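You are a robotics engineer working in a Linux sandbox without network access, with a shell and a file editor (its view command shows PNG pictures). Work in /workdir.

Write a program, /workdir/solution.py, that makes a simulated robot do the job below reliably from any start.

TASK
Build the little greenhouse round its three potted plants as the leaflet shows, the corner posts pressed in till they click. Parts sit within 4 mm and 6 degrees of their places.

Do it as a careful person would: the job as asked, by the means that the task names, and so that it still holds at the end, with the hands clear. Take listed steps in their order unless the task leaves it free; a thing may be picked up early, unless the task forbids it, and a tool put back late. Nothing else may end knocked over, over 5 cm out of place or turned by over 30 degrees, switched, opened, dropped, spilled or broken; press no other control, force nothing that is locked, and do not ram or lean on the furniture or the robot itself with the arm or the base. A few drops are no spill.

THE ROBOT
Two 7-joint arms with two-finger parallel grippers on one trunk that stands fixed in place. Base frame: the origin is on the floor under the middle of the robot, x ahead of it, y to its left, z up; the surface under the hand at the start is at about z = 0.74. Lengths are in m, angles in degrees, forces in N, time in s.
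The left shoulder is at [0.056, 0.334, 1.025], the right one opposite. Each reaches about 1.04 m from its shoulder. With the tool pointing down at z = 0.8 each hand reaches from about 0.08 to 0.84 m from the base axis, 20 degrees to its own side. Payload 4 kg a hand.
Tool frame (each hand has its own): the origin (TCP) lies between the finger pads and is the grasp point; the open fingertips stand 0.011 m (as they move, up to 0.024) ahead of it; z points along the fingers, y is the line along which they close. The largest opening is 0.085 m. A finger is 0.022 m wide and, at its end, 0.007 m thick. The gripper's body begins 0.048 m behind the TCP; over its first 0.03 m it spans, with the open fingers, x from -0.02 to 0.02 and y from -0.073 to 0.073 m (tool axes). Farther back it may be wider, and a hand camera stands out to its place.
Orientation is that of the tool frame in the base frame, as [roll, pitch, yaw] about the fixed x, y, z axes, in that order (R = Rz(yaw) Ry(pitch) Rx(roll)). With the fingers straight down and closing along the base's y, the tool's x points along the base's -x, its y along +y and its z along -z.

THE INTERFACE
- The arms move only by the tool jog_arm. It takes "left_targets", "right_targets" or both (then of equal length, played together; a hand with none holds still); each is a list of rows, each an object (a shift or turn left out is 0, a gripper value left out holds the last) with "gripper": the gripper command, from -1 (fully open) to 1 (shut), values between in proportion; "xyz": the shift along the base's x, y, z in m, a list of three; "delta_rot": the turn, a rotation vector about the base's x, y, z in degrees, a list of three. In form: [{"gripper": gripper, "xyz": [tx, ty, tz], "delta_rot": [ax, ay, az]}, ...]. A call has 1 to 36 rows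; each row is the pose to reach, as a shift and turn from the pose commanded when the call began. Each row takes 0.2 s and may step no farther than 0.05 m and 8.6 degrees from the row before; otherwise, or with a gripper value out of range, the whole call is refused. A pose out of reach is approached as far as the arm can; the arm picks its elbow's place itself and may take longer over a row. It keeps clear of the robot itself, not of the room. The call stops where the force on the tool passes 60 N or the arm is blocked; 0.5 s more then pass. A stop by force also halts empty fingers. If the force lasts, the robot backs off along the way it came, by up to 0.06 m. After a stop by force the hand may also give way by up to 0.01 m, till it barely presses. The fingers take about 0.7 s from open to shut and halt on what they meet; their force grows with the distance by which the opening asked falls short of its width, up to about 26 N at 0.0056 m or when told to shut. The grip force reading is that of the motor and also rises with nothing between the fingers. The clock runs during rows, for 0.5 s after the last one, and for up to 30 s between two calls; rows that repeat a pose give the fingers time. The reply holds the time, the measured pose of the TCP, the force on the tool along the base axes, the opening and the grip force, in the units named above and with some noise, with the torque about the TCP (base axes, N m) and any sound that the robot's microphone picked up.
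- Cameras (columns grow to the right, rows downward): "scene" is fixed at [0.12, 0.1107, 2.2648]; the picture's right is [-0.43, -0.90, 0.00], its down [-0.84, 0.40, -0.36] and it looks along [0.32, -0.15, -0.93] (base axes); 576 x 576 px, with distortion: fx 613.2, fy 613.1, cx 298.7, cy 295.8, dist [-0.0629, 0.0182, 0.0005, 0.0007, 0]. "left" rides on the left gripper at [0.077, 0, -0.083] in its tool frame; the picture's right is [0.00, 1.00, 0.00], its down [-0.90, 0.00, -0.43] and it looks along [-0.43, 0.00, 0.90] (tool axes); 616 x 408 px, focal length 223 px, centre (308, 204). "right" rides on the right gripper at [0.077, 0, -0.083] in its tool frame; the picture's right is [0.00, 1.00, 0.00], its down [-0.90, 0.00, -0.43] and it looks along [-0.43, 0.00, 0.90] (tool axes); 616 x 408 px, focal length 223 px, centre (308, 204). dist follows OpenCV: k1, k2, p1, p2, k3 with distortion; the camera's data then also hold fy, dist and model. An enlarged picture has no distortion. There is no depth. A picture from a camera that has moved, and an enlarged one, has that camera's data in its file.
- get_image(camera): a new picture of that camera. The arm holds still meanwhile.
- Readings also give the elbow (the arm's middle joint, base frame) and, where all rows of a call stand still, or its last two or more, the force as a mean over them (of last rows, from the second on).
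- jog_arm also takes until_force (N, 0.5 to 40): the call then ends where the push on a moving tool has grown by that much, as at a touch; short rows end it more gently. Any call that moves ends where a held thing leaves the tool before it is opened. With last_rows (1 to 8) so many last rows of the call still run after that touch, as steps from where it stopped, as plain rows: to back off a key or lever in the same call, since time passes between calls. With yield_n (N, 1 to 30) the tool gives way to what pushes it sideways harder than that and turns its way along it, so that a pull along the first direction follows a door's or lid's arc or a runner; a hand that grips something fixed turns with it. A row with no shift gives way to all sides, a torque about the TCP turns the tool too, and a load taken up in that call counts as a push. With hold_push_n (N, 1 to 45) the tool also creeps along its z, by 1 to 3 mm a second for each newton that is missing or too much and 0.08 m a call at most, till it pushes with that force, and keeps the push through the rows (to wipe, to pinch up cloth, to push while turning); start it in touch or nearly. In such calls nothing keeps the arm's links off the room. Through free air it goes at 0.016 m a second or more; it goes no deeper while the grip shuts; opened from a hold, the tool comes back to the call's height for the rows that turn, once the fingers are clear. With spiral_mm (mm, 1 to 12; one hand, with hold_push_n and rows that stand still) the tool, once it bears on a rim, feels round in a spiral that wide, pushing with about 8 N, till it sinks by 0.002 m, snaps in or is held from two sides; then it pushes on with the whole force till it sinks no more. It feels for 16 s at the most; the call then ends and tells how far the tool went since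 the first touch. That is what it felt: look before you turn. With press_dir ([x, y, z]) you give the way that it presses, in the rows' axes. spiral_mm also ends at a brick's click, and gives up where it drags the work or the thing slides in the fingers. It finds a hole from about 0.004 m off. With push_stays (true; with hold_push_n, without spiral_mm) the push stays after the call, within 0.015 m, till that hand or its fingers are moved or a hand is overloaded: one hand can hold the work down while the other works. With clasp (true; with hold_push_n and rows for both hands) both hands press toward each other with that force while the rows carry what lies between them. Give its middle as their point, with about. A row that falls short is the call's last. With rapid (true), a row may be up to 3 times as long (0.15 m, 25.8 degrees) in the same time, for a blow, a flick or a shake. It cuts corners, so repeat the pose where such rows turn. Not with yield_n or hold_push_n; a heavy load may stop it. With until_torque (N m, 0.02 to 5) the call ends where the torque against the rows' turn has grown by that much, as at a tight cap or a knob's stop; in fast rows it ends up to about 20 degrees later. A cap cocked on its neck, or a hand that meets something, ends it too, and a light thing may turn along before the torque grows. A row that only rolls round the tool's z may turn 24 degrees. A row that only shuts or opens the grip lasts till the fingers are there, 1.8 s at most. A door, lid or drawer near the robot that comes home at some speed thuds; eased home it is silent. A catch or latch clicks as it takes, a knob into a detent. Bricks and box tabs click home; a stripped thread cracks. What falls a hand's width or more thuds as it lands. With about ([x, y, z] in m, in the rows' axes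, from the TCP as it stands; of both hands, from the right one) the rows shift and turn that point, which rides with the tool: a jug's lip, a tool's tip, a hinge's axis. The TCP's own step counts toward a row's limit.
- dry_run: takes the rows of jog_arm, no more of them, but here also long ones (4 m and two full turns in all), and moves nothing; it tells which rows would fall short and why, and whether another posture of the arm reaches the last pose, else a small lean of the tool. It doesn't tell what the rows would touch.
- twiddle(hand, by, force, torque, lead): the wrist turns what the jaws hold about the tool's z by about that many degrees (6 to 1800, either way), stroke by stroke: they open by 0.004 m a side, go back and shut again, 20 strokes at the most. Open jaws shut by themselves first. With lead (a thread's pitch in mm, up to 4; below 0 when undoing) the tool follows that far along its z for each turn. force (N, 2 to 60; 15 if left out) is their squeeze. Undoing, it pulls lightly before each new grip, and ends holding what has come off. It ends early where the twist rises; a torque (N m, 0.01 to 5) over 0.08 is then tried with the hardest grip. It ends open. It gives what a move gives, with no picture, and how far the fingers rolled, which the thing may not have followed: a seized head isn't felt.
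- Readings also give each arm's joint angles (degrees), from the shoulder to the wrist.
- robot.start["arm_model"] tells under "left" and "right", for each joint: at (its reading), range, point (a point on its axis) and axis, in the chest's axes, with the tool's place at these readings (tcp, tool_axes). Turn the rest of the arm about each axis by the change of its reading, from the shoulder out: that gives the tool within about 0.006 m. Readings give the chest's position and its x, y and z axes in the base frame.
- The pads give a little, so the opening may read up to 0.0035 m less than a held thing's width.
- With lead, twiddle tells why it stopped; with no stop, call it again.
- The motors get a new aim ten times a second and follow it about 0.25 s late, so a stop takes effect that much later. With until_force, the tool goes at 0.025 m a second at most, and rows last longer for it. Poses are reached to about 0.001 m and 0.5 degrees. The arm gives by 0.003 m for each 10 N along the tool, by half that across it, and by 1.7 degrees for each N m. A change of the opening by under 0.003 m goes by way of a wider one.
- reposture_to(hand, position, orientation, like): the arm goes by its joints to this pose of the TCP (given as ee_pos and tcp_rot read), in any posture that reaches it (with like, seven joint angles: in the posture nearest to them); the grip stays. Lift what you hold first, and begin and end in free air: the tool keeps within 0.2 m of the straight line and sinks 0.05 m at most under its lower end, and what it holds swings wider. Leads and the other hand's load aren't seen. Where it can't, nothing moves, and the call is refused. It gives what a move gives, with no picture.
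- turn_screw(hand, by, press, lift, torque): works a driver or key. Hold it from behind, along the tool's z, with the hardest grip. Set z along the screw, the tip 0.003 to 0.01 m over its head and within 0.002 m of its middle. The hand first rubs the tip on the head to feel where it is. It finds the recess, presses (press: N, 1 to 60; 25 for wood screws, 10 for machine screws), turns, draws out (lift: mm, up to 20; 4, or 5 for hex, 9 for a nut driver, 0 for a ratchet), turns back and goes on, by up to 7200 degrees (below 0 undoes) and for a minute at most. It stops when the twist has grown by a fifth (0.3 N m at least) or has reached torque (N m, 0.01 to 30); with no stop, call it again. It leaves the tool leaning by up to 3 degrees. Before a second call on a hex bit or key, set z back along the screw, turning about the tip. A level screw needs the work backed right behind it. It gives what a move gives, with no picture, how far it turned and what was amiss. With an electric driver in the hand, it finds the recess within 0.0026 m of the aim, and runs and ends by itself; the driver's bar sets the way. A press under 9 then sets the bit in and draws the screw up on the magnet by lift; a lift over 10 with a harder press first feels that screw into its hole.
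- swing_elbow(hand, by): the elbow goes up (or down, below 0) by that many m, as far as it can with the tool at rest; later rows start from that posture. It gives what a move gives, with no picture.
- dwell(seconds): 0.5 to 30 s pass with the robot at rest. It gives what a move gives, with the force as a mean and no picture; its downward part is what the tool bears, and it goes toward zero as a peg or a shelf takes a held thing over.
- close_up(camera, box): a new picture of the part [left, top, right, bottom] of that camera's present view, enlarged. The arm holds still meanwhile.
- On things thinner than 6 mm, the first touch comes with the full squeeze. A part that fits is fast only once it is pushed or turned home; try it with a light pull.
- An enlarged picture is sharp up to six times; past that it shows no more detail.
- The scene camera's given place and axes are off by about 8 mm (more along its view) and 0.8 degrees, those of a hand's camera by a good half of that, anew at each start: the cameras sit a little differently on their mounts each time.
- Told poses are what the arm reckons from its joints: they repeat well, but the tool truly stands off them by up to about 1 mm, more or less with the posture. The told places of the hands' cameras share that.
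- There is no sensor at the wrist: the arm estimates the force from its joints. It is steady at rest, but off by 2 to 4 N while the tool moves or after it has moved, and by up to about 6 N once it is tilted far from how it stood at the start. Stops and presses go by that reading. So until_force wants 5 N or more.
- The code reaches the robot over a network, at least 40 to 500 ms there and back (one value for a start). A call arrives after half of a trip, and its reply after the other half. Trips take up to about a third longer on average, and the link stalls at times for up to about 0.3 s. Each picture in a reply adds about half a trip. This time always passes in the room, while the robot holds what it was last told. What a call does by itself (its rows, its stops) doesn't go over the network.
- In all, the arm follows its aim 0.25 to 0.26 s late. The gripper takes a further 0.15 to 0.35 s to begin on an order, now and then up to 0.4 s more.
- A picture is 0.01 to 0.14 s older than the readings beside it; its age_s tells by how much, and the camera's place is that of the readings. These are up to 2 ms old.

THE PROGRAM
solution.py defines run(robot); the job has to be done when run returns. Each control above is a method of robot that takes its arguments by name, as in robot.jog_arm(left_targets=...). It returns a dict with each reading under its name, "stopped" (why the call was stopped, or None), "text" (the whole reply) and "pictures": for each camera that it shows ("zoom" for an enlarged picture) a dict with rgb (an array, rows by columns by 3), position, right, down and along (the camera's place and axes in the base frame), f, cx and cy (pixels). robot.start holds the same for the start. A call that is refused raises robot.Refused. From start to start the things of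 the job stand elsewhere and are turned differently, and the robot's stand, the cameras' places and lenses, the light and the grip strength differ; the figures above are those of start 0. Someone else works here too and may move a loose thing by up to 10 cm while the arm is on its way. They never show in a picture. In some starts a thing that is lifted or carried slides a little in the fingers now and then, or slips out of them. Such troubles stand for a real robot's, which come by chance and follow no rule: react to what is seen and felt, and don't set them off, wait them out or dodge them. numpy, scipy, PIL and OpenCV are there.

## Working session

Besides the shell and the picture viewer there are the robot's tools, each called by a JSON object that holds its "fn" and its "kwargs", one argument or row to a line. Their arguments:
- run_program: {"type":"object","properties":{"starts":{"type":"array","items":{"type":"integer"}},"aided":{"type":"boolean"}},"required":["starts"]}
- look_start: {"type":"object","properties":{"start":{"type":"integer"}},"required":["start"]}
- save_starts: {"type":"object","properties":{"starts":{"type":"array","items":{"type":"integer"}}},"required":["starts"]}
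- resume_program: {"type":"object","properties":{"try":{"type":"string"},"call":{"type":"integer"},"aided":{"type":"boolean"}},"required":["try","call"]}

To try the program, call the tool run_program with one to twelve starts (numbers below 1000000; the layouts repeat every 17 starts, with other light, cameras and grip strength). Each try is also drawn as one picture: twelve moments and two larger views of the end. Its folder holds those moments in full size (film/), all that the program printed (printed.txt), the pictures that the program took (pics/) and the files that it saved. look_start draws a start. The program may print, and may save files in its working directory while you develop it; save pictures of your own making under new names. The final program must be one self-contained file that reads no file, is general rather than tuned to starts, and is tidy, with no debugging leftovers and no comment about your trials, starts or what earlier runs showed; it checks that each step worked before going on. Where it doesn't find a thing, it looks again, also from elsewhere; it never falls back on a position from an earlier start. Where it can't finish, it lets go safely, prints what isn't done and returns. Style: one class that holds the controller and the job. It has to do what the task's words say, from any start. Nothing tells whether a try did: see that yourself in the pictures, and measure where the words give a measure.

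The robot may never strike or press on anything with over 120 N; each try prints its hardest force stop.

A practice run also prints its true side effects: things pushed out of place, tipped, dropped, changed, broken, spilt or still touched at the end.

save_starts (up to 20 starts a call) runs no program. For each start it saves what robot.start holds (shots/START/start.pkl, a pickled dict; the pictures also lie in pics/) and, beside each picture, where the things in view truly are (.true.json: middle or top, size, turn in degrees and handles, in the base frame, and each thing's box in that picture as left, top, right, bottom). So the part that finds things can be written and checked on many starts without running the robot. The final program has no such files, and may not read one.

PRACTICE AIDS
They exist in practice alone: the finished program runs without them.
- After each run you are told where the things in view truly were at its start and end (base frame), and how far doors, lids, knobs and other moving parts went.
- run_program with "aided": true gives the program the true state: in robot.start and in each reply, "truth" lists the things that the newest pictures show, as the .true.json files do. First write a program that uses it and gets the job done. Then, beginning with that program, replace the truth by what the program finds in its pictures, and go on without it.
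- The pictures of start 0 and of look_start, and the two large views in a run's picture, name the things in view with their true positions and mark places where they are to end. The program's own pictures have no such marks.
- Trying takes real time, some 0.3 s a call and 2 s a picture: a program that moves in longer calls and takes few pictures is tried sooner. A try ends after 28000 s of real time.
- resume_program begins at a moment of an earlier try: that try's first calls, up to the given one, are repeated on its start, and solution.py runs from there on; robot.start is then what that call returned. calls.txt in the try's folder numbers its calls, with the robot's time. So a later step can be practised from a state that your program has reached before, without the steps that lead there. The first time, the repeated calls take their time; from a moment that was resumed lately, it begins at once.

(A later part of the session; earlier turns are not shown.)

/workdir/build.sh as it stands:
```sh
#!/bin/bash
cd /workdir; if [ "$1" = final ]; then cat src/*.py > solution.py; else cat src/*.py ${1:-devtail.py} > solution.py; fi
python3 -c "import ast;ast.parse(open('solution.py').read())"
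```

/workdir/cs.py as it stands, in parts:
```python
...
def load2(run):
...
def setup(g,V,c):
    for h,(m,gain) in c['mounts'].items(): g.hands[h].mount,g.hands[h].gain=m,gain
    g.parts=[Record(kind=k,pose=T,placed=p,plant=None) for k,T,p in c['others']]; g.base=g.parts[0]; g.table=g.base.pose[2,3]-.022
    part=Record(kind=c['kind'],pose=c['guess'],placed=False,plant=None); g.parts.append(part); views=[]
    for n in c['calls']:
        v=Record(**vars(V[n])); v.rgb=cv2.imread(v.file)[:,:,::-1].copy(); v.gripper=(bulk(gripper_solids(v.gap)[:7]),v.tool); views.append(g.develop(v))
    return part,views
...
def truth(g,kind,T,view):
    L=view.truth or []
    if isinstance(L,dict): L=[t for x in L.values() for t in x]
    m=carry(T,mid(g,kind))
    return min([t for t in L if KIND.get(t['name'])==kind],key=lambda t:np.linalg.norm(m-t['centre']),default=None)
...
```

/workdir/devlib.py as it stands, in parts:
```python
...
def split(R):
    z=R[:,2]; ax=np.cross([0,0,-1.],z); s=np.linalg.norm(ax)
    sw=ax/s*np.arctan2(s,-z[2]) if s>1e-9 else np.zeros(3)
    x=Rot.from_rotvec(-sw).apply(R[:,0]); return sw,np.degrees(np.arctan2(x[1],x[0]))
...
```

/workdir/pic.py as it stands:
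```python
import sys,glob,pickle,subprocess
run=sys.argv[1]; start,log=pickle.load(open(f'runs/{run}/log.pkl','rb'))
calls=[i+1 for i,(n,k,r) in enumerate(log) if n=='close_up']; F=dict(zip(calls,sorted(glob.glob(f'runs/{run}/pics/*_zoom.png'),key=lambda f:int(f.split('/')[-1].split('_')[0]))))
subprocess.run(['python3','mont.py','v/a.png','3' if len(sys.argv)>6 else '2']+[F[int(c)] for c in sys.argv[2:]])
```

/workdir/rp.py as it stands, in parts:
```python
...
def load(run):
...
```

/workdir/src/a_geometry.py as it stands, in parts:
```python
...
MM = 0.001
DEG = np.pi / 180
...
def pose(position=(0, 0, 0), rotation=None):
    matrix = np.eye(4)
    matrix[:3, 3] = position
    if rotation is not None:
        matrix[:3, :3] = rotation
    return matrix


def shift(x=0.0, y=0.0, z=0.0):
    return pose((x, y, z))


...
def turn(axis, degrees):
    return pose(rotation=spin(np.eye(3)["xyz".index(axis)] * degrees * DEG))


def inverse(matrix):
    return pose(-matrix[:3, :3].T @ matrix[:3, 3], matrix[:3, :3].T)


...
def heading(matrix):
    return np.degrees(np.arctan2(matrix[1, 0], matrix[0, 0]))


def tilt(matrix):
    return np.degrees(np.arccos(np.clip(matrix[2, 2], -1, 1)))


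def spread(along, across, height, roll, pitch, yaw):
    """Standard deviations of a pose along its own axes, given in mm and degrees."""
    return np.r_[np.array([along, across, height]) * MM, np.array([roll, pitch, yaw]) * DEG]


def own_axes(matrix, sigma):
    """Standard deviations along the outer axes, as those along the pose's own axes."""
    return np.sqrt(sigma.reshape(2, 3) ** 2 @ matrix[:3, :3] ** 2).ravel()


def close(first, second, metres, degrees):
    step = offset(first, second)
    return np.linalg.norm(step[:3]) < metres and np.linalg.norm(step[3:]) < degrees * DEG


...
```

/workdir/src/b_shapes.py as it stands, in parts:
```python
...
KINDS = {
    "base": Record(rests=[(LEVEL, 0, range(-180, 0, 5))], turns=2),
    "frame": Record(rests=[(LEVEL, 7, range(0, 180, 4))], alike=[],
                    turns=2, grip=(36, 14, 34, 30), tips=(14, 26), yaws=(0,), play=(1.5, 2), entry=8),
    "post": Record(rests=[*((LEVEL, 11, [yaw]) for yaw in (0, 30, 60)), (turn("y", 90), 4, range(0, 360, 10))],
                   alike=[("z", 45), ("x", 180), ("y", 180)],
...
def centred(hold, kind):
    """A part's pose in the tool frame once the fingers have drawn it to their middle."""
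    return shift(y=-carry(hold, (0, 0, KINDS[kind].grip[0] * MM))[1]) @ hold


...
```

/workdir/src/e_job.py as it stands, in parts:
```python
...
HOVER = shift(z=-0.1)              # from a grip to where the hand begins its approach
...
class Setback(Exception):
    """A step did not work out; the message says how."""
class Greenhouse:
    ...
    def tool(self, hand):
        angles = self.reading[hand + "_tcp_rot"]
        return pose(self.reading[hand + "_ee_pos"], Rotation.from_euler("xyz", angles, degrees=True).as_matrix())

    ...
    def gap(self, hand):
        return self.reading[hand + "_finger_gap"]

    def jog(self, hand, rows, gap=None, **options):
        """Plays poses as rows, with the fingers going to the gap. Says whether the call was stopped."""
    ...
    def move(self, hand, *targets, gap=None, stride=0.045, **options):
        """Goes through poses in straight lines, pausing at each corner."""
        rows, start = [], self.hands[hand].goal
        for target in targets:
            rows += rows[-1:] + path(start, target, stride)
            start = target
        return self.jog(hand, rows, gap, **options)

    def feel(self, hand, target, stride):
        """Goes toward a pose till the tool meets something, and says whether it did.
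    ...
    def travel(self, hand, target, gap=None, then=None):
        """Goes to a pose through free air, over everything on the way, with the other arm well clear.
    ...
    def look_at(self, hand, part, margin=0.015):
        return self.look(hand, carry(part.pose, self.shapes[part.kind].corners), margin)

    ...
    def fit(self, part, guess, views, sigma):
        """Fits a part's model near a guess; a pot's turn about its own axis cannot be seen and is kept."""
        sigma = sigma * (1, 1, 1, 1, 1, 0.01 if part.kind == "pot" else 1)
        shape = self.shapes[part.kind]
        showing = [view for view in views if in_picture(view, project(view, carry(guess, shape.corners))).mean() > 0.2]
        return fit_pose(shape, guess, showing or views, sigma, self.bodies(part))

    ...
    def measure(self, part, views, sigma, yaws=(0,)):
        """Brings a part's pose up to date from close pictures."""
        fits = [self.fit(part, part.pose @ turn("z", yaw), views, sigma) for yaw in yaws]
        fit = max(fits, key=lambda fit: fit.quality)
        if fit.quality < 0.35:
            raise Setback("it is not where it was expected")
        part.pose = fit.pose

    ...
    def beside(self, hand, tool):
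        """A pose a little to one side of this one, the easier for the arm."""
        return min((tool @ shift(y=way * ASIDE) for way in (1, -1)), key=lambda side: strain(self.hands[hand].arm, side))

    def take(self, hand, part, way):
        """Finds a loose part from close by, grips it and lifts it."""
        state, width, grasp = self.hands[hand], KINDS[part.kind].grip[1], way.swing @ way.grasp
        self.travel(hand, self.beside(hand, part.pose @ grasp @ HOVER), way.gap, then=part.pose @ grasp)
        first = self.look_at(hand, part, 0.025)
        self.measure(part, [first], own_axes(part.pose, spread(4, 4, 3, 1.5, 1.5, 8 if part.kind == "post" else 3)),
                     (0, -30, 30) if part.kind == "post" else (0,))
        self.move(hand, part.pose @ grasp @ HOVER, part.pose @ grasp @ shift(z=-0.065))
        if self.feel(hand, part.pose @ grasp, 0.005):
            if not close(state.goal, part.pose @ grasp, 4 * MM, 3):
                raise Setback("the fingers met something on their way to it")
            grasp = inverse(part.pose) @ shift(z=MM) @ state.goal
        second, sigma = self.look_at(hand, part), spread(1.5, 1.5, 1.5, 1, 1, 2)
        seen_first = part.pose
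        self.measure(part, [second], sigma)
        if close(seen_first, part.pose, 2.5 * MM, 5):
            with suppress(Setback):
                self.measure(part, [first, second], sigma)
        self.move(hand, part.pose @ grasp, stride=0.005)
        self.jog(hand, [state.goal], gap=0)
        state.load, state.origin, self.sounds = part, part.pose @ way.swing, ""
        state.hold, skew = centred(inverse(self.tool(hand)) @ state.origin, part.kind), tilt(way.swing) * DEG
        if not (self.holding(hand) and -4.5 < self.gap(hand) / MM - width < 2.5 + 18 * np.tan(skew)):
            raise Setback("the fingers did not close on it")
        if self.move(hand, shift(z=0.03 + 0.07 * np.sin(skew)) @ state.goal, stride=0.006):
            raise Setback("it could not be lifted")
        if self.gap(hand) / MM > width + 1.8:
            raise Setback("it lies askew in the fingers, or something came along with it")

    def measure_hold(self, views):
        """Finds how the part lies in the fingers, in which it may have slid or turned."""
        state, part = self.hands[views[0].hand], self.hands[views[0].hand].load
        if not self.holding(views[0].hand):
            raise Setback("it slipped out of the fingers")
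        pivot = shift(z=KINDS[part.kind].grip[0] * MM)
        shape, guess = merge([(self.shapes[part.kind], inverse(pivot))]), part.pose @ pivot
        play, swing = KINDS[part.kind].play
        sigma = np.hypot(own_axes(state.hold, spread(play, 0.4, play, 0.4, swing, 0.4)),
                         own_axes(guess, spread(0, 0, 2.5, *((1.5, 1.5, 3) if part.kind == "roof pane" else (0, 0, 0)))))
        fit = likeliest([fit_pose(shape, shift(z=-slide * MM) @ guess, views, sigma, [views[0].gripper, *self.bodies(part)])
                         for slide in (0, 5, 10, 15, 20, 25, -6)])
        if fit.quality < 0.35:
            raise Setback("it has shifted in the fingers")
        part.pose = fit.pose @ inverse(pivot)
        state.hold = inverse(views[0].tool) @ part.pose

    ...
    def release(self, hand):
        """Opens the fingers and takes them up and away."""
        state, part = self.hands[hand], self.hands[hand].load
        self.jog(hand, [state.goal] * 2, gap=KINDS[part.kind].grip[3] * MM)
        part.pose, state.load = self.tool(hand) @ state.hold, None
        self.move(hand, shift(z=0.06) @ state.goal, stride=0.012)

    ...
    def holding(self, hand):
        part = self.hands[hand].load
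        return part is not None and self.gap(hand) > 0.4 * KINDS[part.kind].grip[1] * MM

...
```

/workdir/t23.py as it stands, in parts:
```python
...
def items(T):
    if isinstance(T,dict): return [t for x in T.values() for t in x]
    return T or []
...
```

```bash
cd /workdir && sed -n '/far right post/,/no hand/p' runs/020_start236/dev.txt | cut -c1-260 | head -70
```

```text
#133 t=216 far right post: left cost 0.6 lean 22 yaw 0>-0 from [786.2 349.5 764.7] 
  take #136 n1 q 0.67 step [-2.1 -0.4  0.6 -0.4  0.5 -0.8] err [ 0.9 -1.   0.5] yaw -0.5 tilt 0.4/0 track [0. 0. 0. 0. 0. 0.]
  take #140 n1 q 0.61 step [-0.3 -0.   0.7  0.1  0.1  0.3] err [ 0.6 -1.1  1.2] yaw -0.1 tilt 0.3/0 track [0. 0. 0. 0. 0. 0.]
  take #140 n2 q 0.64 step [ 0.1 -0.   0.  -0.  -0.  -0.1] err [ 0.7 -1.1  1.2] yaw -0.2 tilt 0.3/0 track [0. 0. 0. 0. 0. 0.]
    site q 0.98 [ 0.2 -0.  -0.5  0.1  0.  -0. ]
  aim #147 n1 q 0.84 step [ 0.1 -0.3  0.2  0.2 -0.1 -0. ] err [ 0.2 -1.3  0.8] yaw -0.2 tilt 0.2/0 track [0. 0. 0. 0. 0. 0.] qs [30, 29, 27, 17, 14, 14, 25]
    site q 0.99 [ 0.3  0.1 -0.4  0.   0.   0. ]
  aim #150 n1 q 0.81 step [-0.1  0.   0.4  0.   0.2 -0. ] err [ 0.7 -0.9  2.1] yaw -0.2 tilt 0.1/0 track [0. 0. 0. 0. 0. 0.] qs [30, 31, 28, 18, 16, 17, 25]
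  #152 t=247.8 jog_arm ['heard: snap', "stopped in row 12 (left hand): the force on the tool changed by as much as was asked; the commanded pose now lies on the row's line, as far along as the tool got"]
    rest [ 0.1 -0.3  1.8] F [0.2, 0.0, 1.3] heard: snap 
#154 t=251 far left post: left cost 0.6 lean 22 yaw -1>-0 from [785.8 288.6 765.6] 
  take #157 n1 q 0.78 step [-1.7  0.2  0.3  0.   0.5 -0.1] err [ 0.8 -1.3  1.1] yaw -0.6 tilt 0.4/0 track [0. 0. 0. 0. 0. 0.]
  take #161 n1 q 0.64 step [-0.4  0.2  0.3  0.1  0.2  0.5] err [ 0.6 -1.2  1.4] yaw -0.2 tilt 0.3/0 track [0. 0. 0. 0. 0. 0.]
  take #161 n2 q 0.69 step [ 0.1 -0.1 -0.1 -0.1 -0.1 -0.1] err [ 0.6 -1.2  1.2] yaw -0.2 tilt 0.3/0 track [0. 0. 0. 0. 0. 0.]
    site q 0.98 [ 0.2 -0.2 -0.3  0.  -0.  -0. ]
  aim #167 n1 q 0.86 step [ 0.6 -0.1  0.5  0.4 -0.   0. ] err [ 0.8 -1.1  2.1] yaw -0.2 tilt 0.1/0 track [0. 0. 0. 0. 0. 0.] qs [29, 27, 18, 13, 14, 15, 23]
    site q 0.99 [ 0.3 -0.3 -0.4  0.  -0.  -0.1]
  aim #170 n1 q 0.79 step [ 0.1 -0.   0.1  0.   0.   0. ] err [ 0.9 -0.9  2.2] yaw -0.2 tilt 0.2/0 track [0. 0. 0. 0. 0. 0.] qs [32, 31, 29, 19, 17, 17, 26]
  #172 t=274.9 jog_arm ['heard: snap', "stopped in row 12 (left hand): the force on the tool changed by as much as was asked; the commanded pose now lies on the row's line, as far along as the tool got"]
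    rest [ 0.1 -0.1  2.1] F [1.0, 0.8, 1.4] heard: snap 
#174 t=278 near right post: left cost 0.6 lean 22 yaw 0>-0 from [786.3 469.9 766.6] 
  take #177 n1 q 0.52 step [-3.1 -2.9  0.1 -0.3  3.2 22.3] err [ 1.7 -3.   1.8] yaw 22.6 tilt 2.0/0 track [0. 0. 0. 0. 0. 0.]
  take #181 n1 q 0.57 step [ 0.1 -0.6  0.7 -0.5 -1.2 -0.3] err [ 1.  -3.5  2.5] yaw 22.3 tilt 0.7/0 track [0. 0. 0. 0. 0. 0.]
  take #181 n2 q 0.43 step [-0.3 -0.2 -0.3 -0.3  1.3 -0.1] err [ 1.6 -3.2  2.2] yaw 22.3 tilt 1.9/0 track [0. 0. 0. 0. 0. 0.]
  #185 t=297.2 jog_arm ['heard: thud, thud']
    site q 0.57 [ 0.3 -0.2  0.  -0.   0.   0. ]
  aim #187 n1 q 0.41 step [0. 0. 0. 0. 0. 0.] err [-36.5  -5.5  12.8] yaw -1.1 tilt 0.1/59 track [0. 0. 0. 0. 0. 0.] qs [7, 6, 6, 7, 7, 8, 7]
#187 t=298 SETBACK it has shifted in the fingers
#222 t=340 survey frame[ 734 -206  748] post[843 506 750] roof pane[ 618 -279  757] long pane[687 312 762] long pane[743 304 759] post[ 841 -541  754] cap[449 305 750] short pane[625 376 756] short pane[654 235 754]
#222 t=340 near right post: left cost 7.2 lean 80 yaw 10>-35 from [842.8 506.2 750.5] STAGE
  #224 t=376.0 reposture_to []
  take #227 n1 q 0.98 step [-0.1 -0.7  1.1 -0.1  0.   1. ] err [ 0.4 -0.7  1.1] yaw -4.9 tilt 90.4/90 track [0. 0. 0. 0. 0. 0.]
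  take #231 n1 q 0.95 step [ 0.  -0.1  0.7  0.1 -0.2 -0.3] err [-0.3 -1.1  1. ] yaw 24.0 tilt 90.6/90 track [0. 0. 0. 0. 0. 0.]
  take #231 n2 q 0.96 step [ 0.5 -0.1 -0.2 -0.1 -0.3  0.5] err [-0.1 -1.   1.2] yaw -18.7 tilt 90.8/90 track [0. 0. 0. 0. 0. 0.]
  #237 t=401.1 jog_arm ["stopped in row 19 (left hand): the force on the tool changed by as much as was asked; the commanded pose now lies on the row's line, as far along as the tool got"]
  #238 t=402.5 jog_arm ["stopped in row 4 (left hand): the force on the tool changed by as much as was asked; the commanded pose now lies on the row's line, as far along as the tool got"]
#240 t=406 near right post: right cost 10.1 lean 45 yaw -35>-90 from [561.2   9.8 750. ] 
  take #244 n1 q 0.85 step [-0.2 -0.8 -1.4 -0.2  0.8  1.1] err [-0.4 -0.5  1. ] yaw 24.7 tilt 89.7/90 track [0. 0. 0. 0. 0. 0.]
  take #248 n1 q 0.88 step [ 0.3  0.2 -0.9  0.1 -0.  -0.2] err [ 0.4 -0.9  1.2] yaw -14.7 tilt 89.7/90 track [0. 0. 0. 0. 0. 0.]
  take #248 n2 q 0.86 step [-0.2 -0.2  0.1 -0.1  0.3  0.4] err [ 0.3 -0.9  1.2] yaw 27.1 tilt 89.4/90 track [0. 0. 0. 0. 0. 0.]
    site q 0.78 [ 2.1 -1.1 -0.6 -0.   0.1  0. ]
  aim #254 n1 q 0.77 step [-0.3  0.  -0.4  0.1  0.1 -0. ] err [ 0.1 -1.  -0.6] yaw 0.0 tilt 0.5/1 track [0. 0. 0. 0. 0. 0.] qs [20, 20, 12, 12, 13, 14, 17]
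    site q 0.79 [ 1.7 -0.8 -0.9 -0.1  0.1  0.2]
  aim #257 n1 q 0.79 step [ 0.1 -0.1  0.1  0.  -0.1 -0. ] err [-0.  -1.7 -0.3] yaw -0.4 tilt 0.2/1 track [0. 0. 0. 0. 0. 0.] qs [23, 23, 14, 14, 11, 12, 23]
  #259 t=441.6 jog_arm ['heard: snap', "stopped in row 12 (right hand): the force on the tool changed by as much as was asked; the commanded pose now lies on the row's line, as far along as the tool got"]
    rest [ 0.2 -1.3  0.4] F [0.5, -0.9, 1.3] heard: snap 
#261 t=445 SETBACK no hand can take it to its place
```

View /workdir/runs/020_start236/film.png

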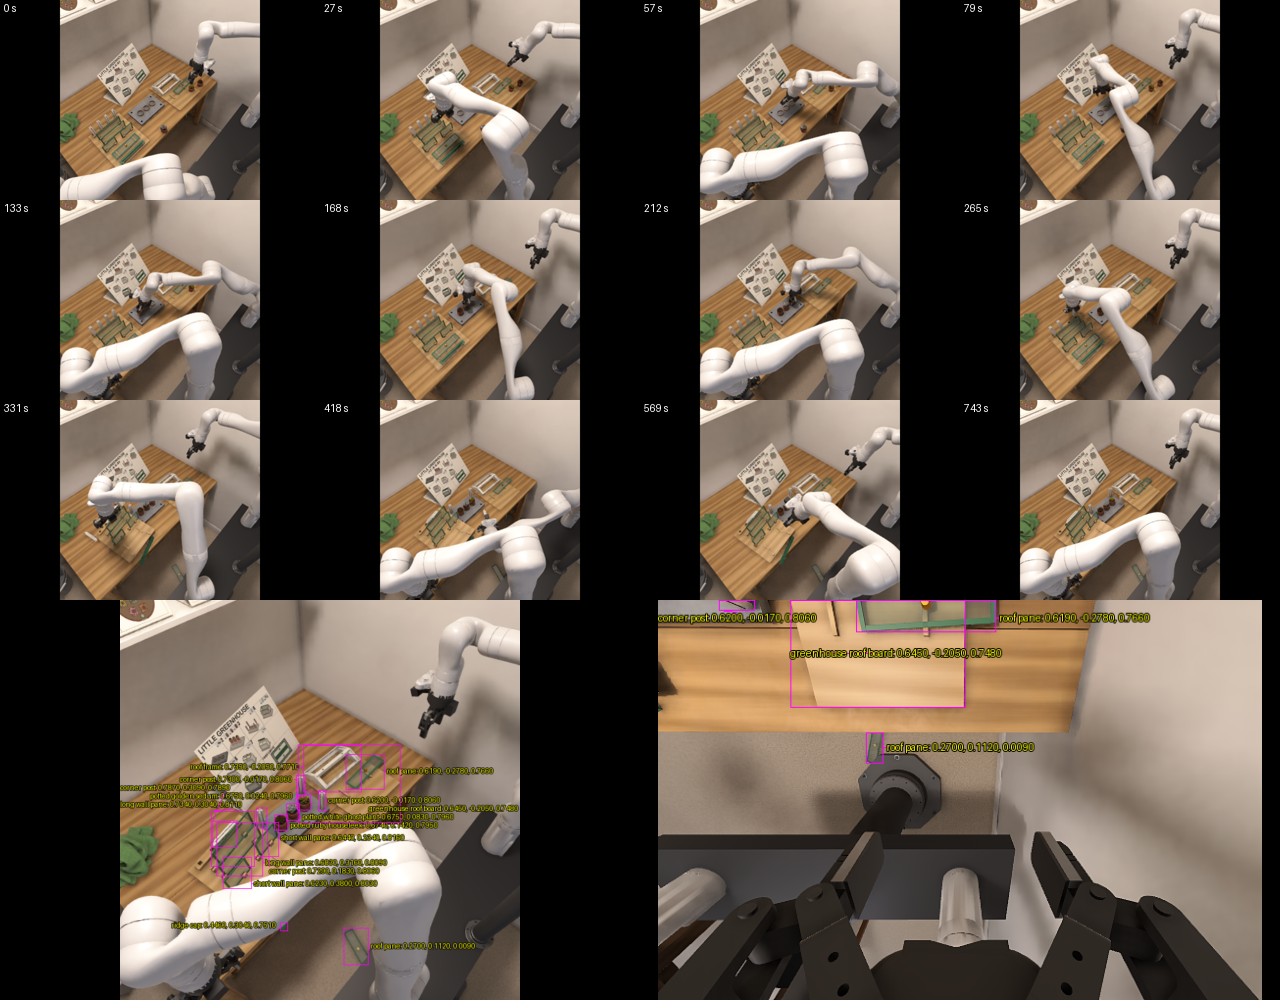

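```bash
cd /workdir && python3 - <<'E'
import pickle,numpy as np
st,log=pickle.load(open('runs/020_start236/log.pkl','rb'))
for i in list(range(160,165))+list(range(177,190)):
    n,k,r=log[i]
    if n=='jog_arm' and 'left_targets' in k: print(i+1,len(k['left_targets']),np.round(k['left_targets'][-1]['xyz'],3),round(k['left_targets'][-1]['gripper'],2),r['left_ee_pos'],r['left_finger_gap'],r['left_wrist_force'],r['left_ft_torque'],(r['stopped'] or '')[:50])
E
python3 pic.py 020_start236 157 177 181 187; sed -n 1,150p src/c_vision.py
```

```text
162 1 [-0.001  0.     0.   ] 0.15 [0.7792, 0.2884, 0.8468] 0.0361 [1.5, 1.0, 0.7] [-0.09, 0.52, -0.12] 
163 1 [0. 0. 0.] 1.0 [0.7798, 0.289, 0.8478] 0.018 [-0.6, -0.1, 2.6] [0.0, 0.29, -0.17] 
164 6 [0.   0.   0.03] 1.0 [0.7793, 0.289, 0.8778] 0.018 [2.0, 1.8, 0.5] [-0.19, 0.4, -0.14] 
165 12 [-0.053 -0.104  0.009] 1.0 [0.7267, 0.1844, 0.8869] 0.018 [1.2, -1.1, 2.3] [0.14, 0.52, 0.01] 
178 7 [ 0.02   0.019 -0.03 ] 0.15 [0.7624, 0.457, 0.9087] 0.0363 [1.7, -0.2, -0.9] [0.2, 0.44, 0.05] 
179 14 [ 0.02   0.009 -0.061] 0.15 [0.7829, 0.4658, 0.8475] 0.0363 [0.3, 0.9, 0.9] [0.0, 0.31, 0.03] 
180 1 [0. 0. 0.] 0.15 [0.7828, 0.4656, 0.8476] 0.0363 [1.0, 1.1, 0.6] [-0.04, 0.4, 0.05] 
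182 1 [-0.     0.     0.001] 0.15 [0.7827, 0.4656, 0.8489] 0.0363 [0.3, 0.0, 1.1] [0.2, 0.34, 0.05] 
183 1 [0. 0. 0.] 1.0 [0.7828, 0.4674, 0.8492] 0.02 [0.3, 2.9, 1.8] [0.22, 0.43, -0.19] 
184 6 [0.   0.   0.03] 1.0 [0.7821, 0.4658, 0.8786] 0.0196 [-1.5, -0.6, -6.2] [0.18, 0.17, -0.35] 
185 24 [-0.165 -0.482  0.008] 1.0 [0.6181, -0.0157, 0.8872] 0.0185 [-0.1, -0.3, 0.3] [0.14, 0.19, -0.01] 
186 1 [0. 0. 0.] 1.0 [0.6178, -0.0155, 0.8867] 0.0185 [0.6, 0.3, -0.3] [0.04, 0.26, -0.02] 
188 23 [0.165 0.482 0.002] 1.0 [0.7827, 0.4662, 0.8887] 0.0185 [0.9, -1.0, 0.4] [0.18, 0.34, 0.0] 
189 23 [ 0.     0.    -0.055] 1.0 [0.7833, 0.4659, 0.8334] 0.0185 [0.9, 1.3, 0.5] [-0.19, 0.38, 0.0] 
190 2 [0. 0. 0.] 0.25 [0.7829, 0.4664, 0.834] 0.0319 [0.0, 0.8, 2.3] [-0.01, 0.27, -0.07] 
# ---------------------------------------------------------------- pictures

AREA = ((0.30, 0.88), (-0.60, 0.64))    # where things are sought: the ranges of x and y
CELL, LAYER = 2.5 * MM, 4 * MM          # the grid on which they are sought
STRAY = 0.24                            # how far round the spot where it fell a part is sought at any tilt


def ramp(values, low, high):
    return np.clip((values - low) / (high - low), 0, 1)


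def colour_share(rgb, colour):
    """How surely (0 to 1) white-balanced pixels have a colour."""
    total = rgb.sum(axis=-1) + 12
    red, green, blue = (rgb[..., k] / total for k in range(3))
    if colour == "green":
        return ramp(green - red, 0.015, 0.06) * ramp(green - blue, 0.0, 0.03)
    if colour == "white":
        return ramp(red - blue, 0.125, 0.075) * ramp(green - red, 0.04, 0.015) * ramp(total, 140, 220)
    if colour == "bright white":    # stands out against the slate too
        return colour_share(rgb, "white") * ramp(total, 250, 600)
    if colour == "slate":
        return ramp(red - blue, 0.10, 0.05) * ramp(green - red, 0.05, 0.025) * ramp(total, 100, 160)
    if colour == "clay":
        return ramp(red - 2 * green + blue, 0.07, 0.14) * ramp(red - green, 0.10, 0.16)
    return np.ones_like(total)


def project(view, points):
    local = carry(inverse(view.camera), points)
    return local[..., :2] / np.maximum(local[..., 2:], 0.01) * view.focal + view.centre


def in_picture(view, pixels, margin=3):
    height, width = view.image.shape[:2]
    return ((pixels > margin) & (pixels < (width - 1 - margin, height - 1 - margin))).all(axis=-1)


def sample(image, pixels):
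    pixels = pixels.astype(np.float32)
    return cv2.remap(image, pixels[..., 0], pixels[..., 1], cv2.INTER_LINEAR, borderMode=cv2.BORDER_REPLICATE)


def hidden(view, points, blockers):
    """Which points the camera's own gripper or one of the blockers (body, pose) hides."""
    result = np.zeros(len(points), bool)
    for body, place in [view.gripper] + list(blockers):
        back = inverse(place)
        result |= hides(body, carry(back, points), carry(back, view.camera[:3, 3]))
    return result


def edges_in_view(shape, place, view, blockers):
    """The model's visible edge points: pixel, normal (into the part), and how a nudge moves them."""
    eye = carry(inverse(place), view.camera[:3, 3])
    sight = unit(eye - shape.points)
    one, other = np.sum(shape.one * sight, axis=1), np.sum(shape.other * sight, axis=1)
    outline = (one * other < 0) & ~shape.hole
    wanted = np.where(shape.hole, one > 0.2, outline | ((one > 0) & (other > 0) & ~shape.rounded))
    wanted &= np.abs(np.sum(shape.tangents * sight, axis=1)) < 0.99
    wanted &= in_picture(view, project(view, carry(place, shape.points)))
    index = np.flatnonzero(wanted)
    outward = unit(shape.one[index] + shape.other[index])
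    lifted = shape.points[index] + 0.15 * MM * outward + 0.3 * MM * sight[index]
    seen = ~hides(shape.body, lifted, eye) & ~hidden(view, carry(place, lifted), blockers)
    index, outward = index[seen], outward[seen]
    points = shape.points[index]
    pixels = project(view, carry(place, points))
    along = unit(project(view, carry(place, points + 1e-5 * shape.tangents[index])) - pixels)
    normals = np.c_[-along[:, 1], along[:, 0]]
    slope = np.stack([np.sum((project(view, carry(place, points + 1e-5 * axis)) - pixels) * normals, axis=1)
                      for axis in np.eye(3)], axis=1) / 1e-5
    outward = np.where(shape.hole[index, None], shape.other[index], outward)
    sign = np.where(np.sum(slope * outward, axis=1) > 0, -1, 1)[:, None]
    normals, slope = normals * sign, slope * sign
    beyond = points + 0.6 * MM * outward
    free = (outline[index] & ~hides(shape.body, beyond, beyond - 0.3 * sight[index])) | shape.hole[index]
    return Record(points=points, pixels=pixels, normals=normals, outline=free, colour=shape.colour[index],
                  jacobian=np.c_[slope, np.cross(points, slope)])


def edge_profiles(view, edges, reach):
    """Edge strength across each edge point, at half-pixel steps from -reach to reach pixels."""
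    steps = np.arange(-2 * reach - 4, 2 * reach + 5) / 2
    line = edges.pixels[:, None] + edges.normals[:, None] * steps[None, :, None]
    along = edges.normals[:, None, ::-1] * (1, -1)
    rgb = sum(sample(view.image, line + k * along) for k in (-1.2, 0, 1.2)) / 3
    level = rgb[:, 4:-4].mean(axis=2) + 40
    contrast = np.linalg.norm(rgb[:, 5:-3] - rgb[:, 3:-5], axis=2) / level
    share = np.empty(rgb.shape[:2])
    for colour in np.unique(edges.colour):
        share[edges.colour == colour] = colour_share(rgb[edges.colour == colour], colour)
    inside, outside = np.maximum(share[:, 7:-1], share[:, 8:]), share[:, :-8]
    inside = np.maximum(inside, view.lenience)
    fitting = np.where(edges.outline[:, None], inside * (1 - 0.5 * outside),
                       0.6 * np.minimum(inside, np.maximum(outside, view.lenience)))
    return contrast, fitting


def search_pose(shape, place, views, sigma, blockers):
    """The nudge, within about 2.5 sigma, that puts the most model edges on picture edges."""
    tables = []
    for view in views:
        edges = edges_in_view(shape, place, view, blockers)
        if len(edges.points):
            reach = int(np.clip(2.5 * np.percentile(np.linalg.norm(edges.jacobian * sigma, axis=1), 90), 4, 70))
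            contrast, fitting = edge_profiles(view, edges, reach)
            peak = contrast / np.maximum(maximum_filter1d(contrast, 7, axis=1), 1e-6)
            strength = np.pad(contrast / (contrast + 0.05) * peak ** 2 * fitting, ((0, 0), (1, 1)))
            stride = 1 + len(edges.points) // 300
            tables.append((edges.jacobian[::stride].astype(np.float32), strength[::stride], reach))
    if not tables:
        return place
    random = np.random.default_rng(0)
    best, scale = np.zeros((1, 6)), 1.2
    while True:
        trials = best[random.integers(len(best), size=1500)] + random.normal(size=(1500, 6)) * sigma * scale
        trials = np.vstack([best, trials]).astype(np.float32)
        score, widest = -0.5 * np.sum((trials / sigma) ** 2, axis=1), 0
        for jacobian, strength, reach in tables:
            width = reach * scale / 8
            widest = max(widest, width)
            blurred = maximum_filter1d(strength, 2 * int(2 * width) + 1, axis=1)
            blurred = cv2.GaussianBlur(blurred, (0, 0), sigmaX=max(width, 0.7), sigmaY=1e-3)
            column = np.clip((2 * (trials @ jacobian.T + reach) + 1.5).astype(np.int32), 0, strength.shape[1] - 1)
            score += blurred.ravel()[column + np.arange(len(strength)) * strength.shape[1]].sum(axis=1)
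        best = trials[np.argsort(-score)[:30]]
        if widest < 0.2:
            return nudge(place, best[0].astype(float))
        scale *= 0.55


def match_edges(shape, place, view, blockers, reach):
    """The visible edge points with the offset (pixels) and weight of the nearest fitting picture edge."""
    edges = edges_in_view(shape, place, view, blockers)
    if not len(edges.points):
        edges.offset = edges.weight = np.zeros(0)
        return edges
    contrast, fitting = edge_profiles(view, edges, reach)
    steps = np.arange(-2 * reach + 1, 2 * reach) / 2
    before, middle, after = contrast[:, :-2], contrast[:, 1:-1], contrast[:, 2:]
    strength = middle / (middle + 0.05) * fitting[:, 1:-1] * ((middle >= before) & (middle > after) & (middle > 0.02))
    pick = np.arange(len(middle)), np.argmax(strength * np.exp(-(steps / reach) ** 2), axis=1)
    bend = np.minimum(before[pick] - 2 * middle[pick] + after[pick], -1e-6)
    edges.offset = steps[pick[1]] + np.clip(0.25 * (before[pick] - after[pick]) / bend, -0.25, 0.25)
    edges.weight = strength[pick]
    return edges


def fit_pose(shape, guess, views, sigma, blockers=()):
```

View /workdir/v/a.png

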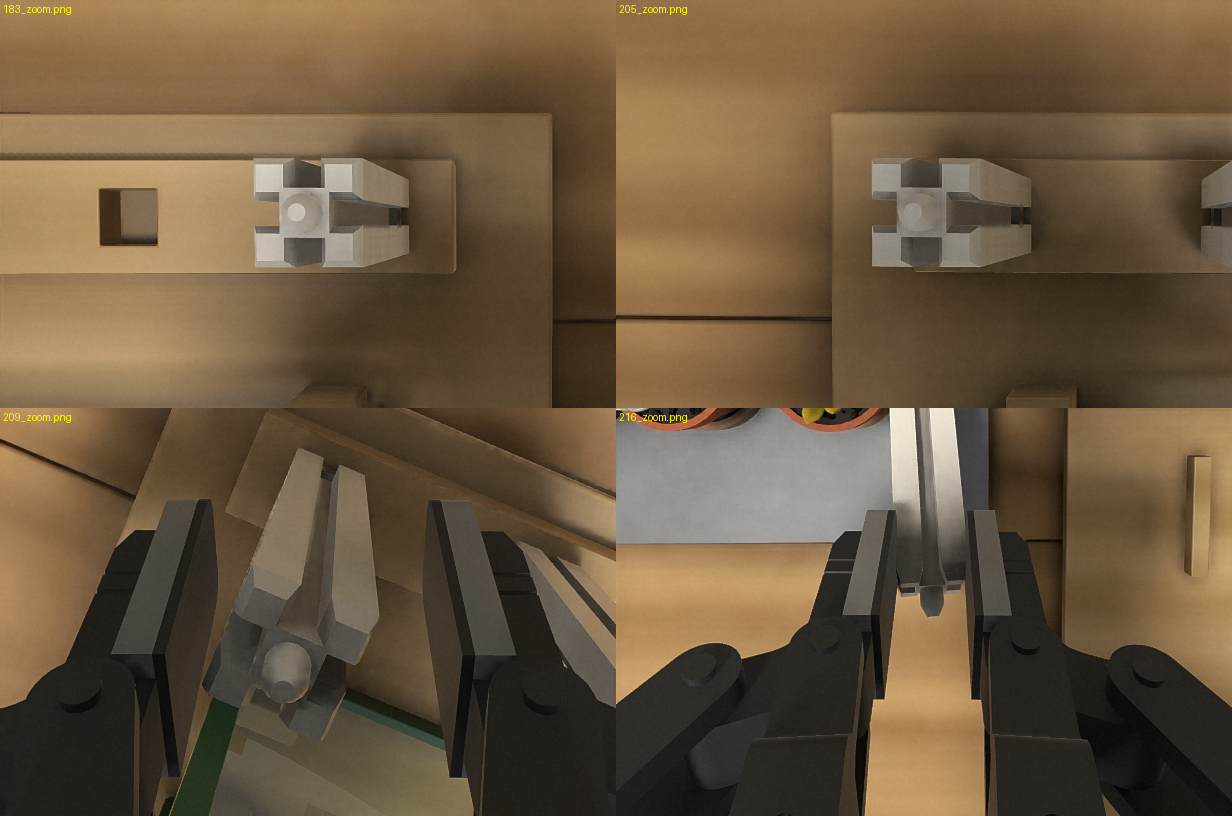

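```bash
cd /workdir && ls runs | cut -d_ -f1 | uniq -c | tr '\n' ' '; cat > t53.py <<'E'
# post yaw hypotheses in the first close look
from cs import *
def one(run):
    try: g,V,C,log=load2(run)
    except Exception as e: return []
    out=[]
    for c in C:
        if c['who']=='take' and c['kind']=='post' and len(c['calls'])==1 and tilt(c['guess'])<10:
            part,views=setup(g,V,c); views[0].lenience=.45; t=truth(g,'post',c['guess'],views[0])
            first=len(c['yaws'])>1; ty=t['yaw'] if t else None; R=[]
            for yaw in (0,-15,15,-30,30,45):
                f=g.fit(part,part.pose@turn('z',yaw),views,c['sigma'] if first else c['sigma']*(1.5,1.5,1,1,1,4))
                R.append((yaw,heading(f.pose),f.quality,f.agreement,len(f.matches[0].points)))
            out.append((run,c['calls'][0],first,ty,heading(c['guess']),R))
    return out
if __name__=='__main__':
    from multiprocessing import Pool
    runs=[d[5:] for p in sys.argv[1:] for d in sorted(glob.glob('runs/'+p))]
    pickle.dump(sum(Pool(2).map(one,runs,1),[]),open('v/t53.pkl','wb'))
E
time python3 t53.py '014*' '016*' '017*' '019*' '020*' '013*' '012*'
cat > t54.py <<'E'
import pickle,numpy as np
D=[d for d in pickle.load(open('v/t53.pkl','rb')) if d[3] is not None]
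w=lambda a:(a+45)%90-45
for first in (True,False):
    Q=[d for d in D if d[2]==first]; print('first' if first else 'second',len(Q),'guess err',np.percentile([abs(w(d[4]-d[3])) for d in Q],[50,90,99,100]).round(1))
    for name,key in (('q',lambda r:r[2]),('a',lambda r:r[3]),('qa',lambda r:r[2]*r[3])):
        M=[]
        for run,call,_,ty,gy,R in Q:
            good=[key(r) for r in R if abs(w(r[1]-ty))<4]; bad=[key(r) for r in R if abs(w(r[1]-ty))>=4]
            M.append((max(bad,default=0)/max(good,default=1e-3),run,call))
        M.sort(reverse=True); print('  ',name,[(round(m,2),r[:3]+r[9:],c) for m,r,c in M[:6]])
for d in D:
    if d[0]=='020_start236' and d[1] in(177,181): print(d[1],d[3],round(d[4]),[(r[0],round(w(r[1]-d[3])),round(r[2],2),round(r[3],2)) for r in d[5]])
E
python3 t54.py
```

```text
      1 002       1 003       1 004       1 005      12 006      12 007      12 008       3 009      12 010       3 011      12 012      12 013       6 014      12 015       6 016      12 017       1 018       8 019       8 020 first 261 guess err [ 0.4  0.9  1.9 24.3]
   q [(np.float64(0.92), '016200', 323), (np.float64(0.86), '020231', 196), (np.float64(0.8), '020236', 177), (np.float64(0.78), '01366', 174), (np.float64(0.77), '01361', 177), (np.float64(0.77), '017219', 204)]
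   a [(np.float64(0.52), '01366', 174), (np.float64(0.52), '01362', 192), (np.float64(0.52), '01362', 233), (np.float64(0.51), '01367', 157), (np.float64(0.5), '020231', 155), (np.float64(0.5), '01361', 197)]
   qa [(np.float64(0.41), '01366', 174), (np.float64(0.4), '016200', 323), (np.float64(0.39), '020236', 177), (np.float64(0.38), '020231', 196), (np.float64(0.36), '016202', 198), (np.float64(0.36), '01361', 177)]
second 260 guess err [ 0.2  0.4  0.7 22.6]
   q [(np.float64(1.56), '017212', 209), (np.float64(1.39), '019227', 201), (np.float64(1.35), '019223', 201), (np.float64(1.35), '01471', 114), (np.float64(1.33), '01469', 92), (np.float64(1.31), '01362', 196)]
   a [(np.float64(1.05), '020233', 216), (np.float64(1.03), '016207', 355), (np.float64(1.02), '01367', 161), (np.float64(1.02), '017218', 163), (np.float64(1.01), '01246', 219), (np.float64(1.0), '01367', 181)]
   qa [(np.float64(1.48), '017212', 209), (np.float64(1.32), '019227', 201), (np.float64(1.22), '01471', 114), (np.float64(1.16), '01352', 165), (np.float64(1.13), '020231', 159), (np.float64(1.13), '020233', 216)]
177 -90.0 0 [(0, 0, np.float64(0.51), np.float64(0.23)), (-15, -1, np.float64(0.64), np.float64(0.26)), (15, 1, np.float64(0.49), np.float64(0.13)), (-30, -33, np.float64(0.27), np.float64(0.05)), (30, 23, np.float64(0.52), np.float64(0.13)), (45, -41, np.float64(0.28), np.float64(0.09))]
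181 -90.0 23 [(0, 19, np.float64(0.46), np.float64(0.11)), (-15, 0, np.float64(0.62), np.float64(0.23)), (15, 29, np.float64(0.57), np.float64(0.15)), (-30, 0, np.float64(0.82), np.float64(0.24)), (30, 33, np.float64(0.38), np.float64(0.06)), (45, -4, np.float64(0.3), np.float64(0.08))]
real	1m26.272s
user	2m45.603s
sys	0m0.933s
```

```bash
cd /workdir && cat > t55.py <<'E'
# when did things that are not in a hand move?
import pickle,numpy as np,sys,glob
for d in [d for p in sys.argv[1:] for d in sorted(glob.glob('runs/'+p))]:
    st,log=pickle.load(open(d+'/log.pkl','rb')); last={}; out=[]
    for i,(n,k,r) in enumerate(log):
        if not isinstance(r,dict): continue
        for t in r.get('truth') or []:
            if 'board' in t['name'] or 'slate' in t['name'] or 'leaflet' in t['name']:
                c=np.r_[t['centre'],t['yaw']/500]
                if t['name'] in last and np.linalg.norm(c-last[t['name']][1])>.0025: out.append(f"{t['name'][-10:]} #{last[t['name']][0]}-{i+1} {((c-last[t['name']][1])*1000).round()}")
                last[t['name']]=(i+1,c)
    if out: print(d[5:],out)
E
python3 t55.py '020*' '019*' '016*' '013*' '012*'; grep -E "^#.*(left|right) cost" runs/020_start231/dev.txt | cut -c1-120 | sed -n '1,5p;13,20p'; grep -E "^#.*(left|right) cost" runs/020_start235/dev.txt | cut -c1-120 | sed -n '1,3p;12,20p'
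```

```text
020_start236 ['pane board #183-184 [ 1. -2. 17.  0.]', 'pane board #184-188 [  0. -52.  -5.  16.]']
#67 t=108 potted ruby houseleek: right cost 7.5 lean 90 yaw -89>-44 from [ 484.4 -356.9  756.2] STAGE
#83 t=172 potted ruby houseleek: right cost 6.3 lean 45 yaw -43>-0 from [454.5 104.2 756.9] 
#106 t=204 potted white ghost plant: right cost 0.8 lean 22 yaw 0>60 from [760.  -14.5 739.1] 
#129 t=236 potted golden sedum: right cost 0.3 lean 12 yaw -0>60 from [ 660.2 -141.5  747.5] 
#152 t=267 far right post: left cost 0.2 lean 12 yaw 1>-0 from [732.1 469.1 764.2] 
#356 t=567 roof frame: right cost 1.0 lean 22 yaw 18>90 from [ 752.5 -281.6  749.3] 
#380 t=607 far roof pane: left cost 0.9 lean 0 yaw -0>-0 from [514.1 379.7 755.8] 
#404 t=643 near roof pane: right cost 1.8 lean 22 yaw -28>-28 from [ 499.9 -190.1  748. ] STAGE
#443 t=688 near roof pane: right cost 2.3 lean 22 yaw -28>-28 from [ 516.6 -237.7  748. ] STAGE
#459 t=722 near roof pane: left cost 1.1 lean 30 yaw 2>-0 from [475.1  34.7 740.5] 
#495 t=781 ridge cap: left cost 21.2 lean 22 yaw 113>-90 from [423.5 253.1 748. ] 
#65 t=121 potted ruby houseleek: right cost 0.8 lean 22 yaw -60>30 from [ 465.3 -380.1  740.4] 
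#91 t=188 potted white ghost plant: right cost 0.4 lean 12 yaw 0>60 from [447.9 204.2 740.1] 
#114 t=225 potted golden sedum: left cost 0.3 lean 12 yaw -0>-60 from [482.5  74.3 738.9] 
#340 t=616 roof frame: right cost 3.9 lean 30 yaw 19>90 from [ 757.7 -207.4  749.2] 
#364 t=666 far roof pane: left cost 0.9 lean 0 yaw 0>0 from [514.8 429.7 756.4] 
#388 t=708 near roof pane: left cost 4.7 lean 30 yaw -100>0 from [516.5 -76.8 753.7] 
#420 t=763 ridge cap: left cost 1.5 lean 12 yaw -90>-90 from [453.7 429.4 762.4] 
```

```bash
cd /workdir && python3 - <<'E'
p='src/e_job.py'; s=open(p).read()
def rep(a,b):
    global s
    assert s.count(a)==1,(s.count(a),a); s=s.replace(a,b)
rep("        fit = max(fits, key=lambda fit: fit.quality)\n        if fit.quality < 0.35:\n            raise Setback(\"it is not where","        fit = max(fits, key=lambda fit: fit.agreement)\n        if fit.quality < 0.35:\n            raise Setback(\"it is not where")
old=s[s.index('    def take(self, hand, part, way):'):s.index('    def measure_hold(')]
rep(old,'''    def reach_for(self, hand, part, way):
        """Finds a loose part from close by and brings the open fingers round it."""
        state, grasp = self.hands[hand], way.swing @ way.grasp
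        self.travel(hand, self.beside(hand, part.pose @ grasp @ HOVER), way.gap, then=part.pose @ grasp)
        first = self.look_at(hand, part, 0.025)
        self.measure(part, [first], own_axes(part.pose, spread(4, 4, 3, 1.5, 1.5, 8 if part.kind == "post" else 3)),
                     range(-30, 46, 15) if part.kind == "post" else (0,))
        self.move(hand, part.pose @ grasp @ HOVER, part.pose @ grasp @ shift(z=-0.065))
        if self.feel(hand, part.pose @ grasp, 0.005):
            if not close(state.goal, part.pose @ grasp, 4 * MM, 3):
                raise Setback("the fingers met something on their way to it")
            grasp = inverse(part.pose) @ shift(z=MM) @ state.goal
        second, sigma = self.look_at(hand, part), spread(1.5, 1.5, 1.5, 1, 1, 2)
        seen_first = part.pose
        self.measure(part, [second], sigma)
        if close(seen_first, part.pose, 2.5 * MM, 5):
            with suppress(Setback):
                self.measure(part, [first, second], sigma)
        self.move(hand, part.pose @ grasp, stride=0.005)

    def take(self, hand, part, way):
        """Grips a loose part and lifts it. An opening wider than the part means that it is jammed or not alone."""
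        state, width, skew = self.hands[hand], KINDS[part.kind].grip[1] * MM, tilt(way.swing) * DEG
        self.reach_for(hand, part, way)
        self.jog(hand, [state.goal], gap=0)
        state.load, state.origin, self.sounds = part, part.pose @ way.swing, ""
        state.hold, gripped = centred(inverse(self.tool(hand)) @ state.origin, part.kind), state.goal
        if self.holding(hand) and -4.5 < (self.gap(hand) - width) / MM < 1.2 + 20 * np.tan(skew):
            stopped = self.move(hand, shift(z=0.03 + 0.07 * np.sin(skew)) @ gripped, stride=0.006)
            if not stopped and self.gap(hand) < width + 1.2 * MM:
                return
        if self.holding(hand):
            self.feel(hand, gripped, 0.005)
            self.release(hand)
        raise Setback("it did not come up cleanly in the fingers")

''')
open(p,'w').write(s)
E
./build.sh; sed -i 's/if c\[.who.\]==.take. and/if c["who"] in ("take","reach_for") and/' t53.py; cat rep.py | head -40; grep -h "^  inspect" runs/020*/dev.txt | python3 -c "
import sys,re,collections,numpy as np
G=collections.defaultdict(list)
for l in sys.stdin:
    m=re.match(r'  inspect #\d+ (.*) n\d q \[(\d+), (\d+)\] a \[(\d+), (\d+)\] off \[(.*?)\]',l)
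    o=np.array(m[6].split(),float); G[m[1]].append([int(m[2]),int(m[5])/int(m[4]),np.linalg.norm(o[:3]),np.linalg.norm(o[3:]),abs(o[2])])
for k,v in G.items(): v=np.array(v); print(k,len(v),'minq',v[:,0].min(),'max',v[:,1:].max(0).round(2),'med',np.median(v[:,1:],0).round(2))
"; grep -h "leant\|blocked\|REFUSED\|SETBACK" runs/020*/dev.txt | cut -c1-150
```

```text
# compact report of dev.txt files: only what is unusual
import sys,re,glob,numpy as np
def arr(s): return np.array([float(x) for x in s.split()])
for d in sorted(x for a in sys.argv[1:] for x in glob.glob('runs/'+a)):
    print('==',d[5:],open(d+'/dev.txt').read().split('\n')[-2]); head=None; rp=0
    for l in open(d+'/dev.txt'):
        l=re.sub(' +',' ',l.rstrip()); odd=False
        if re.match(r'#\d+ t=\d+ [\w ]+: ',l): head=l; odd='STAGE' in l
        elif 'survey' in l: continue
        elif 'reposture_to []' in l: rp+=1
        elif re.match(r' (take|aim|inspect|watch)',l):
            m=re.search(r'q ([\d.]+) step \[(.*?)\]',l); e=re.search(r'err \[(.*?)\] yaw (\S+) tilt (\S+)/(\S+)',l)
            st=arr(m[2]); odd=float(m[1])<.5 or np.abs(st[:3]).max()>3 or np.abs(st[3:]).max()>2.5
            if e: odd|=np.abs(arr(e[1])*[1,1,.45]).max()>2.4 or abs(float(e[2]))>1.5 or abs(float(e[3])-float(e[4]))>2
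            l=l.split(" track")[0]+(" qs"+l.split(" qs")[1] if " qs" in l else "")
        elif l.startswith(' site'): odd=float(l.split()[2])<.5
        elif l.startswith(' rest'): odd=np.abs(arr(re.search(r'\[(.*?)\]',l)[1])*[1,1,.66]).max()>2 or 'FAILED' in l
        elif 'jog_arm' in l:
            x=re.sub(r'"stopped in row \d+ \(\w+ hand\): the force on the tool changed.*?got"','',l); x=re.sub(r"'hardest press[^']*'|'stops so far: \d+'",'',x).replace("'heard: snap'",'').split('jog_arm')[1].strip(' [],')
            odd=bool(x); l=l[:230]
        elif not l.startswith('real'): odd=True
        if odd:
            if head: print(head)
            if l!=head: print(l)
            head=None
    print('   repostures',rp)
pot 24 minq 90.0 max [1.   1.1  0.57 0.8 ] med [0.98 0.64 0.29 0.3 ]
short pane 14 minq 78.0 max [0.96 1.12 0.76 0.2 ] med [0.94 0.59 0.32 0.1 ]
long pane 14 minq 59.0 max [1.   1.22 0.71 0.4 ] med [0.96 0.58 0.37 0.15]
frame 7 minq 91.0 max [1.   0.88 0.55 0.7 ] med [1.   0.65 0.46 0.4 ]
roof pane 14 minq 81.0 max [1.06 2.33 1.85 1.6 ] med [0.98 1.83 1.1  0.4 ]
cap 7 minq 61.0 max [1.   0.65 1.22 0.2 ] med [0.97 0.5  1.12 0.1 ]
#412 t=658 SETBACK it is not where it was expected
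#187 t=298 SETBACK it has shifted in the fingers
#261 t=445 SETBACK no hand can take it to its place
#292 t=484 SETBACK no hand can take it to its place
#322 t=539 SETBACK no hand can take it to its place
#352 t=594 SETBACK no hand can take it to its place
#384 t=658 SETBACK no hand can take it to its place
#414 t=712 SETBACK no hand can take it to its place
```

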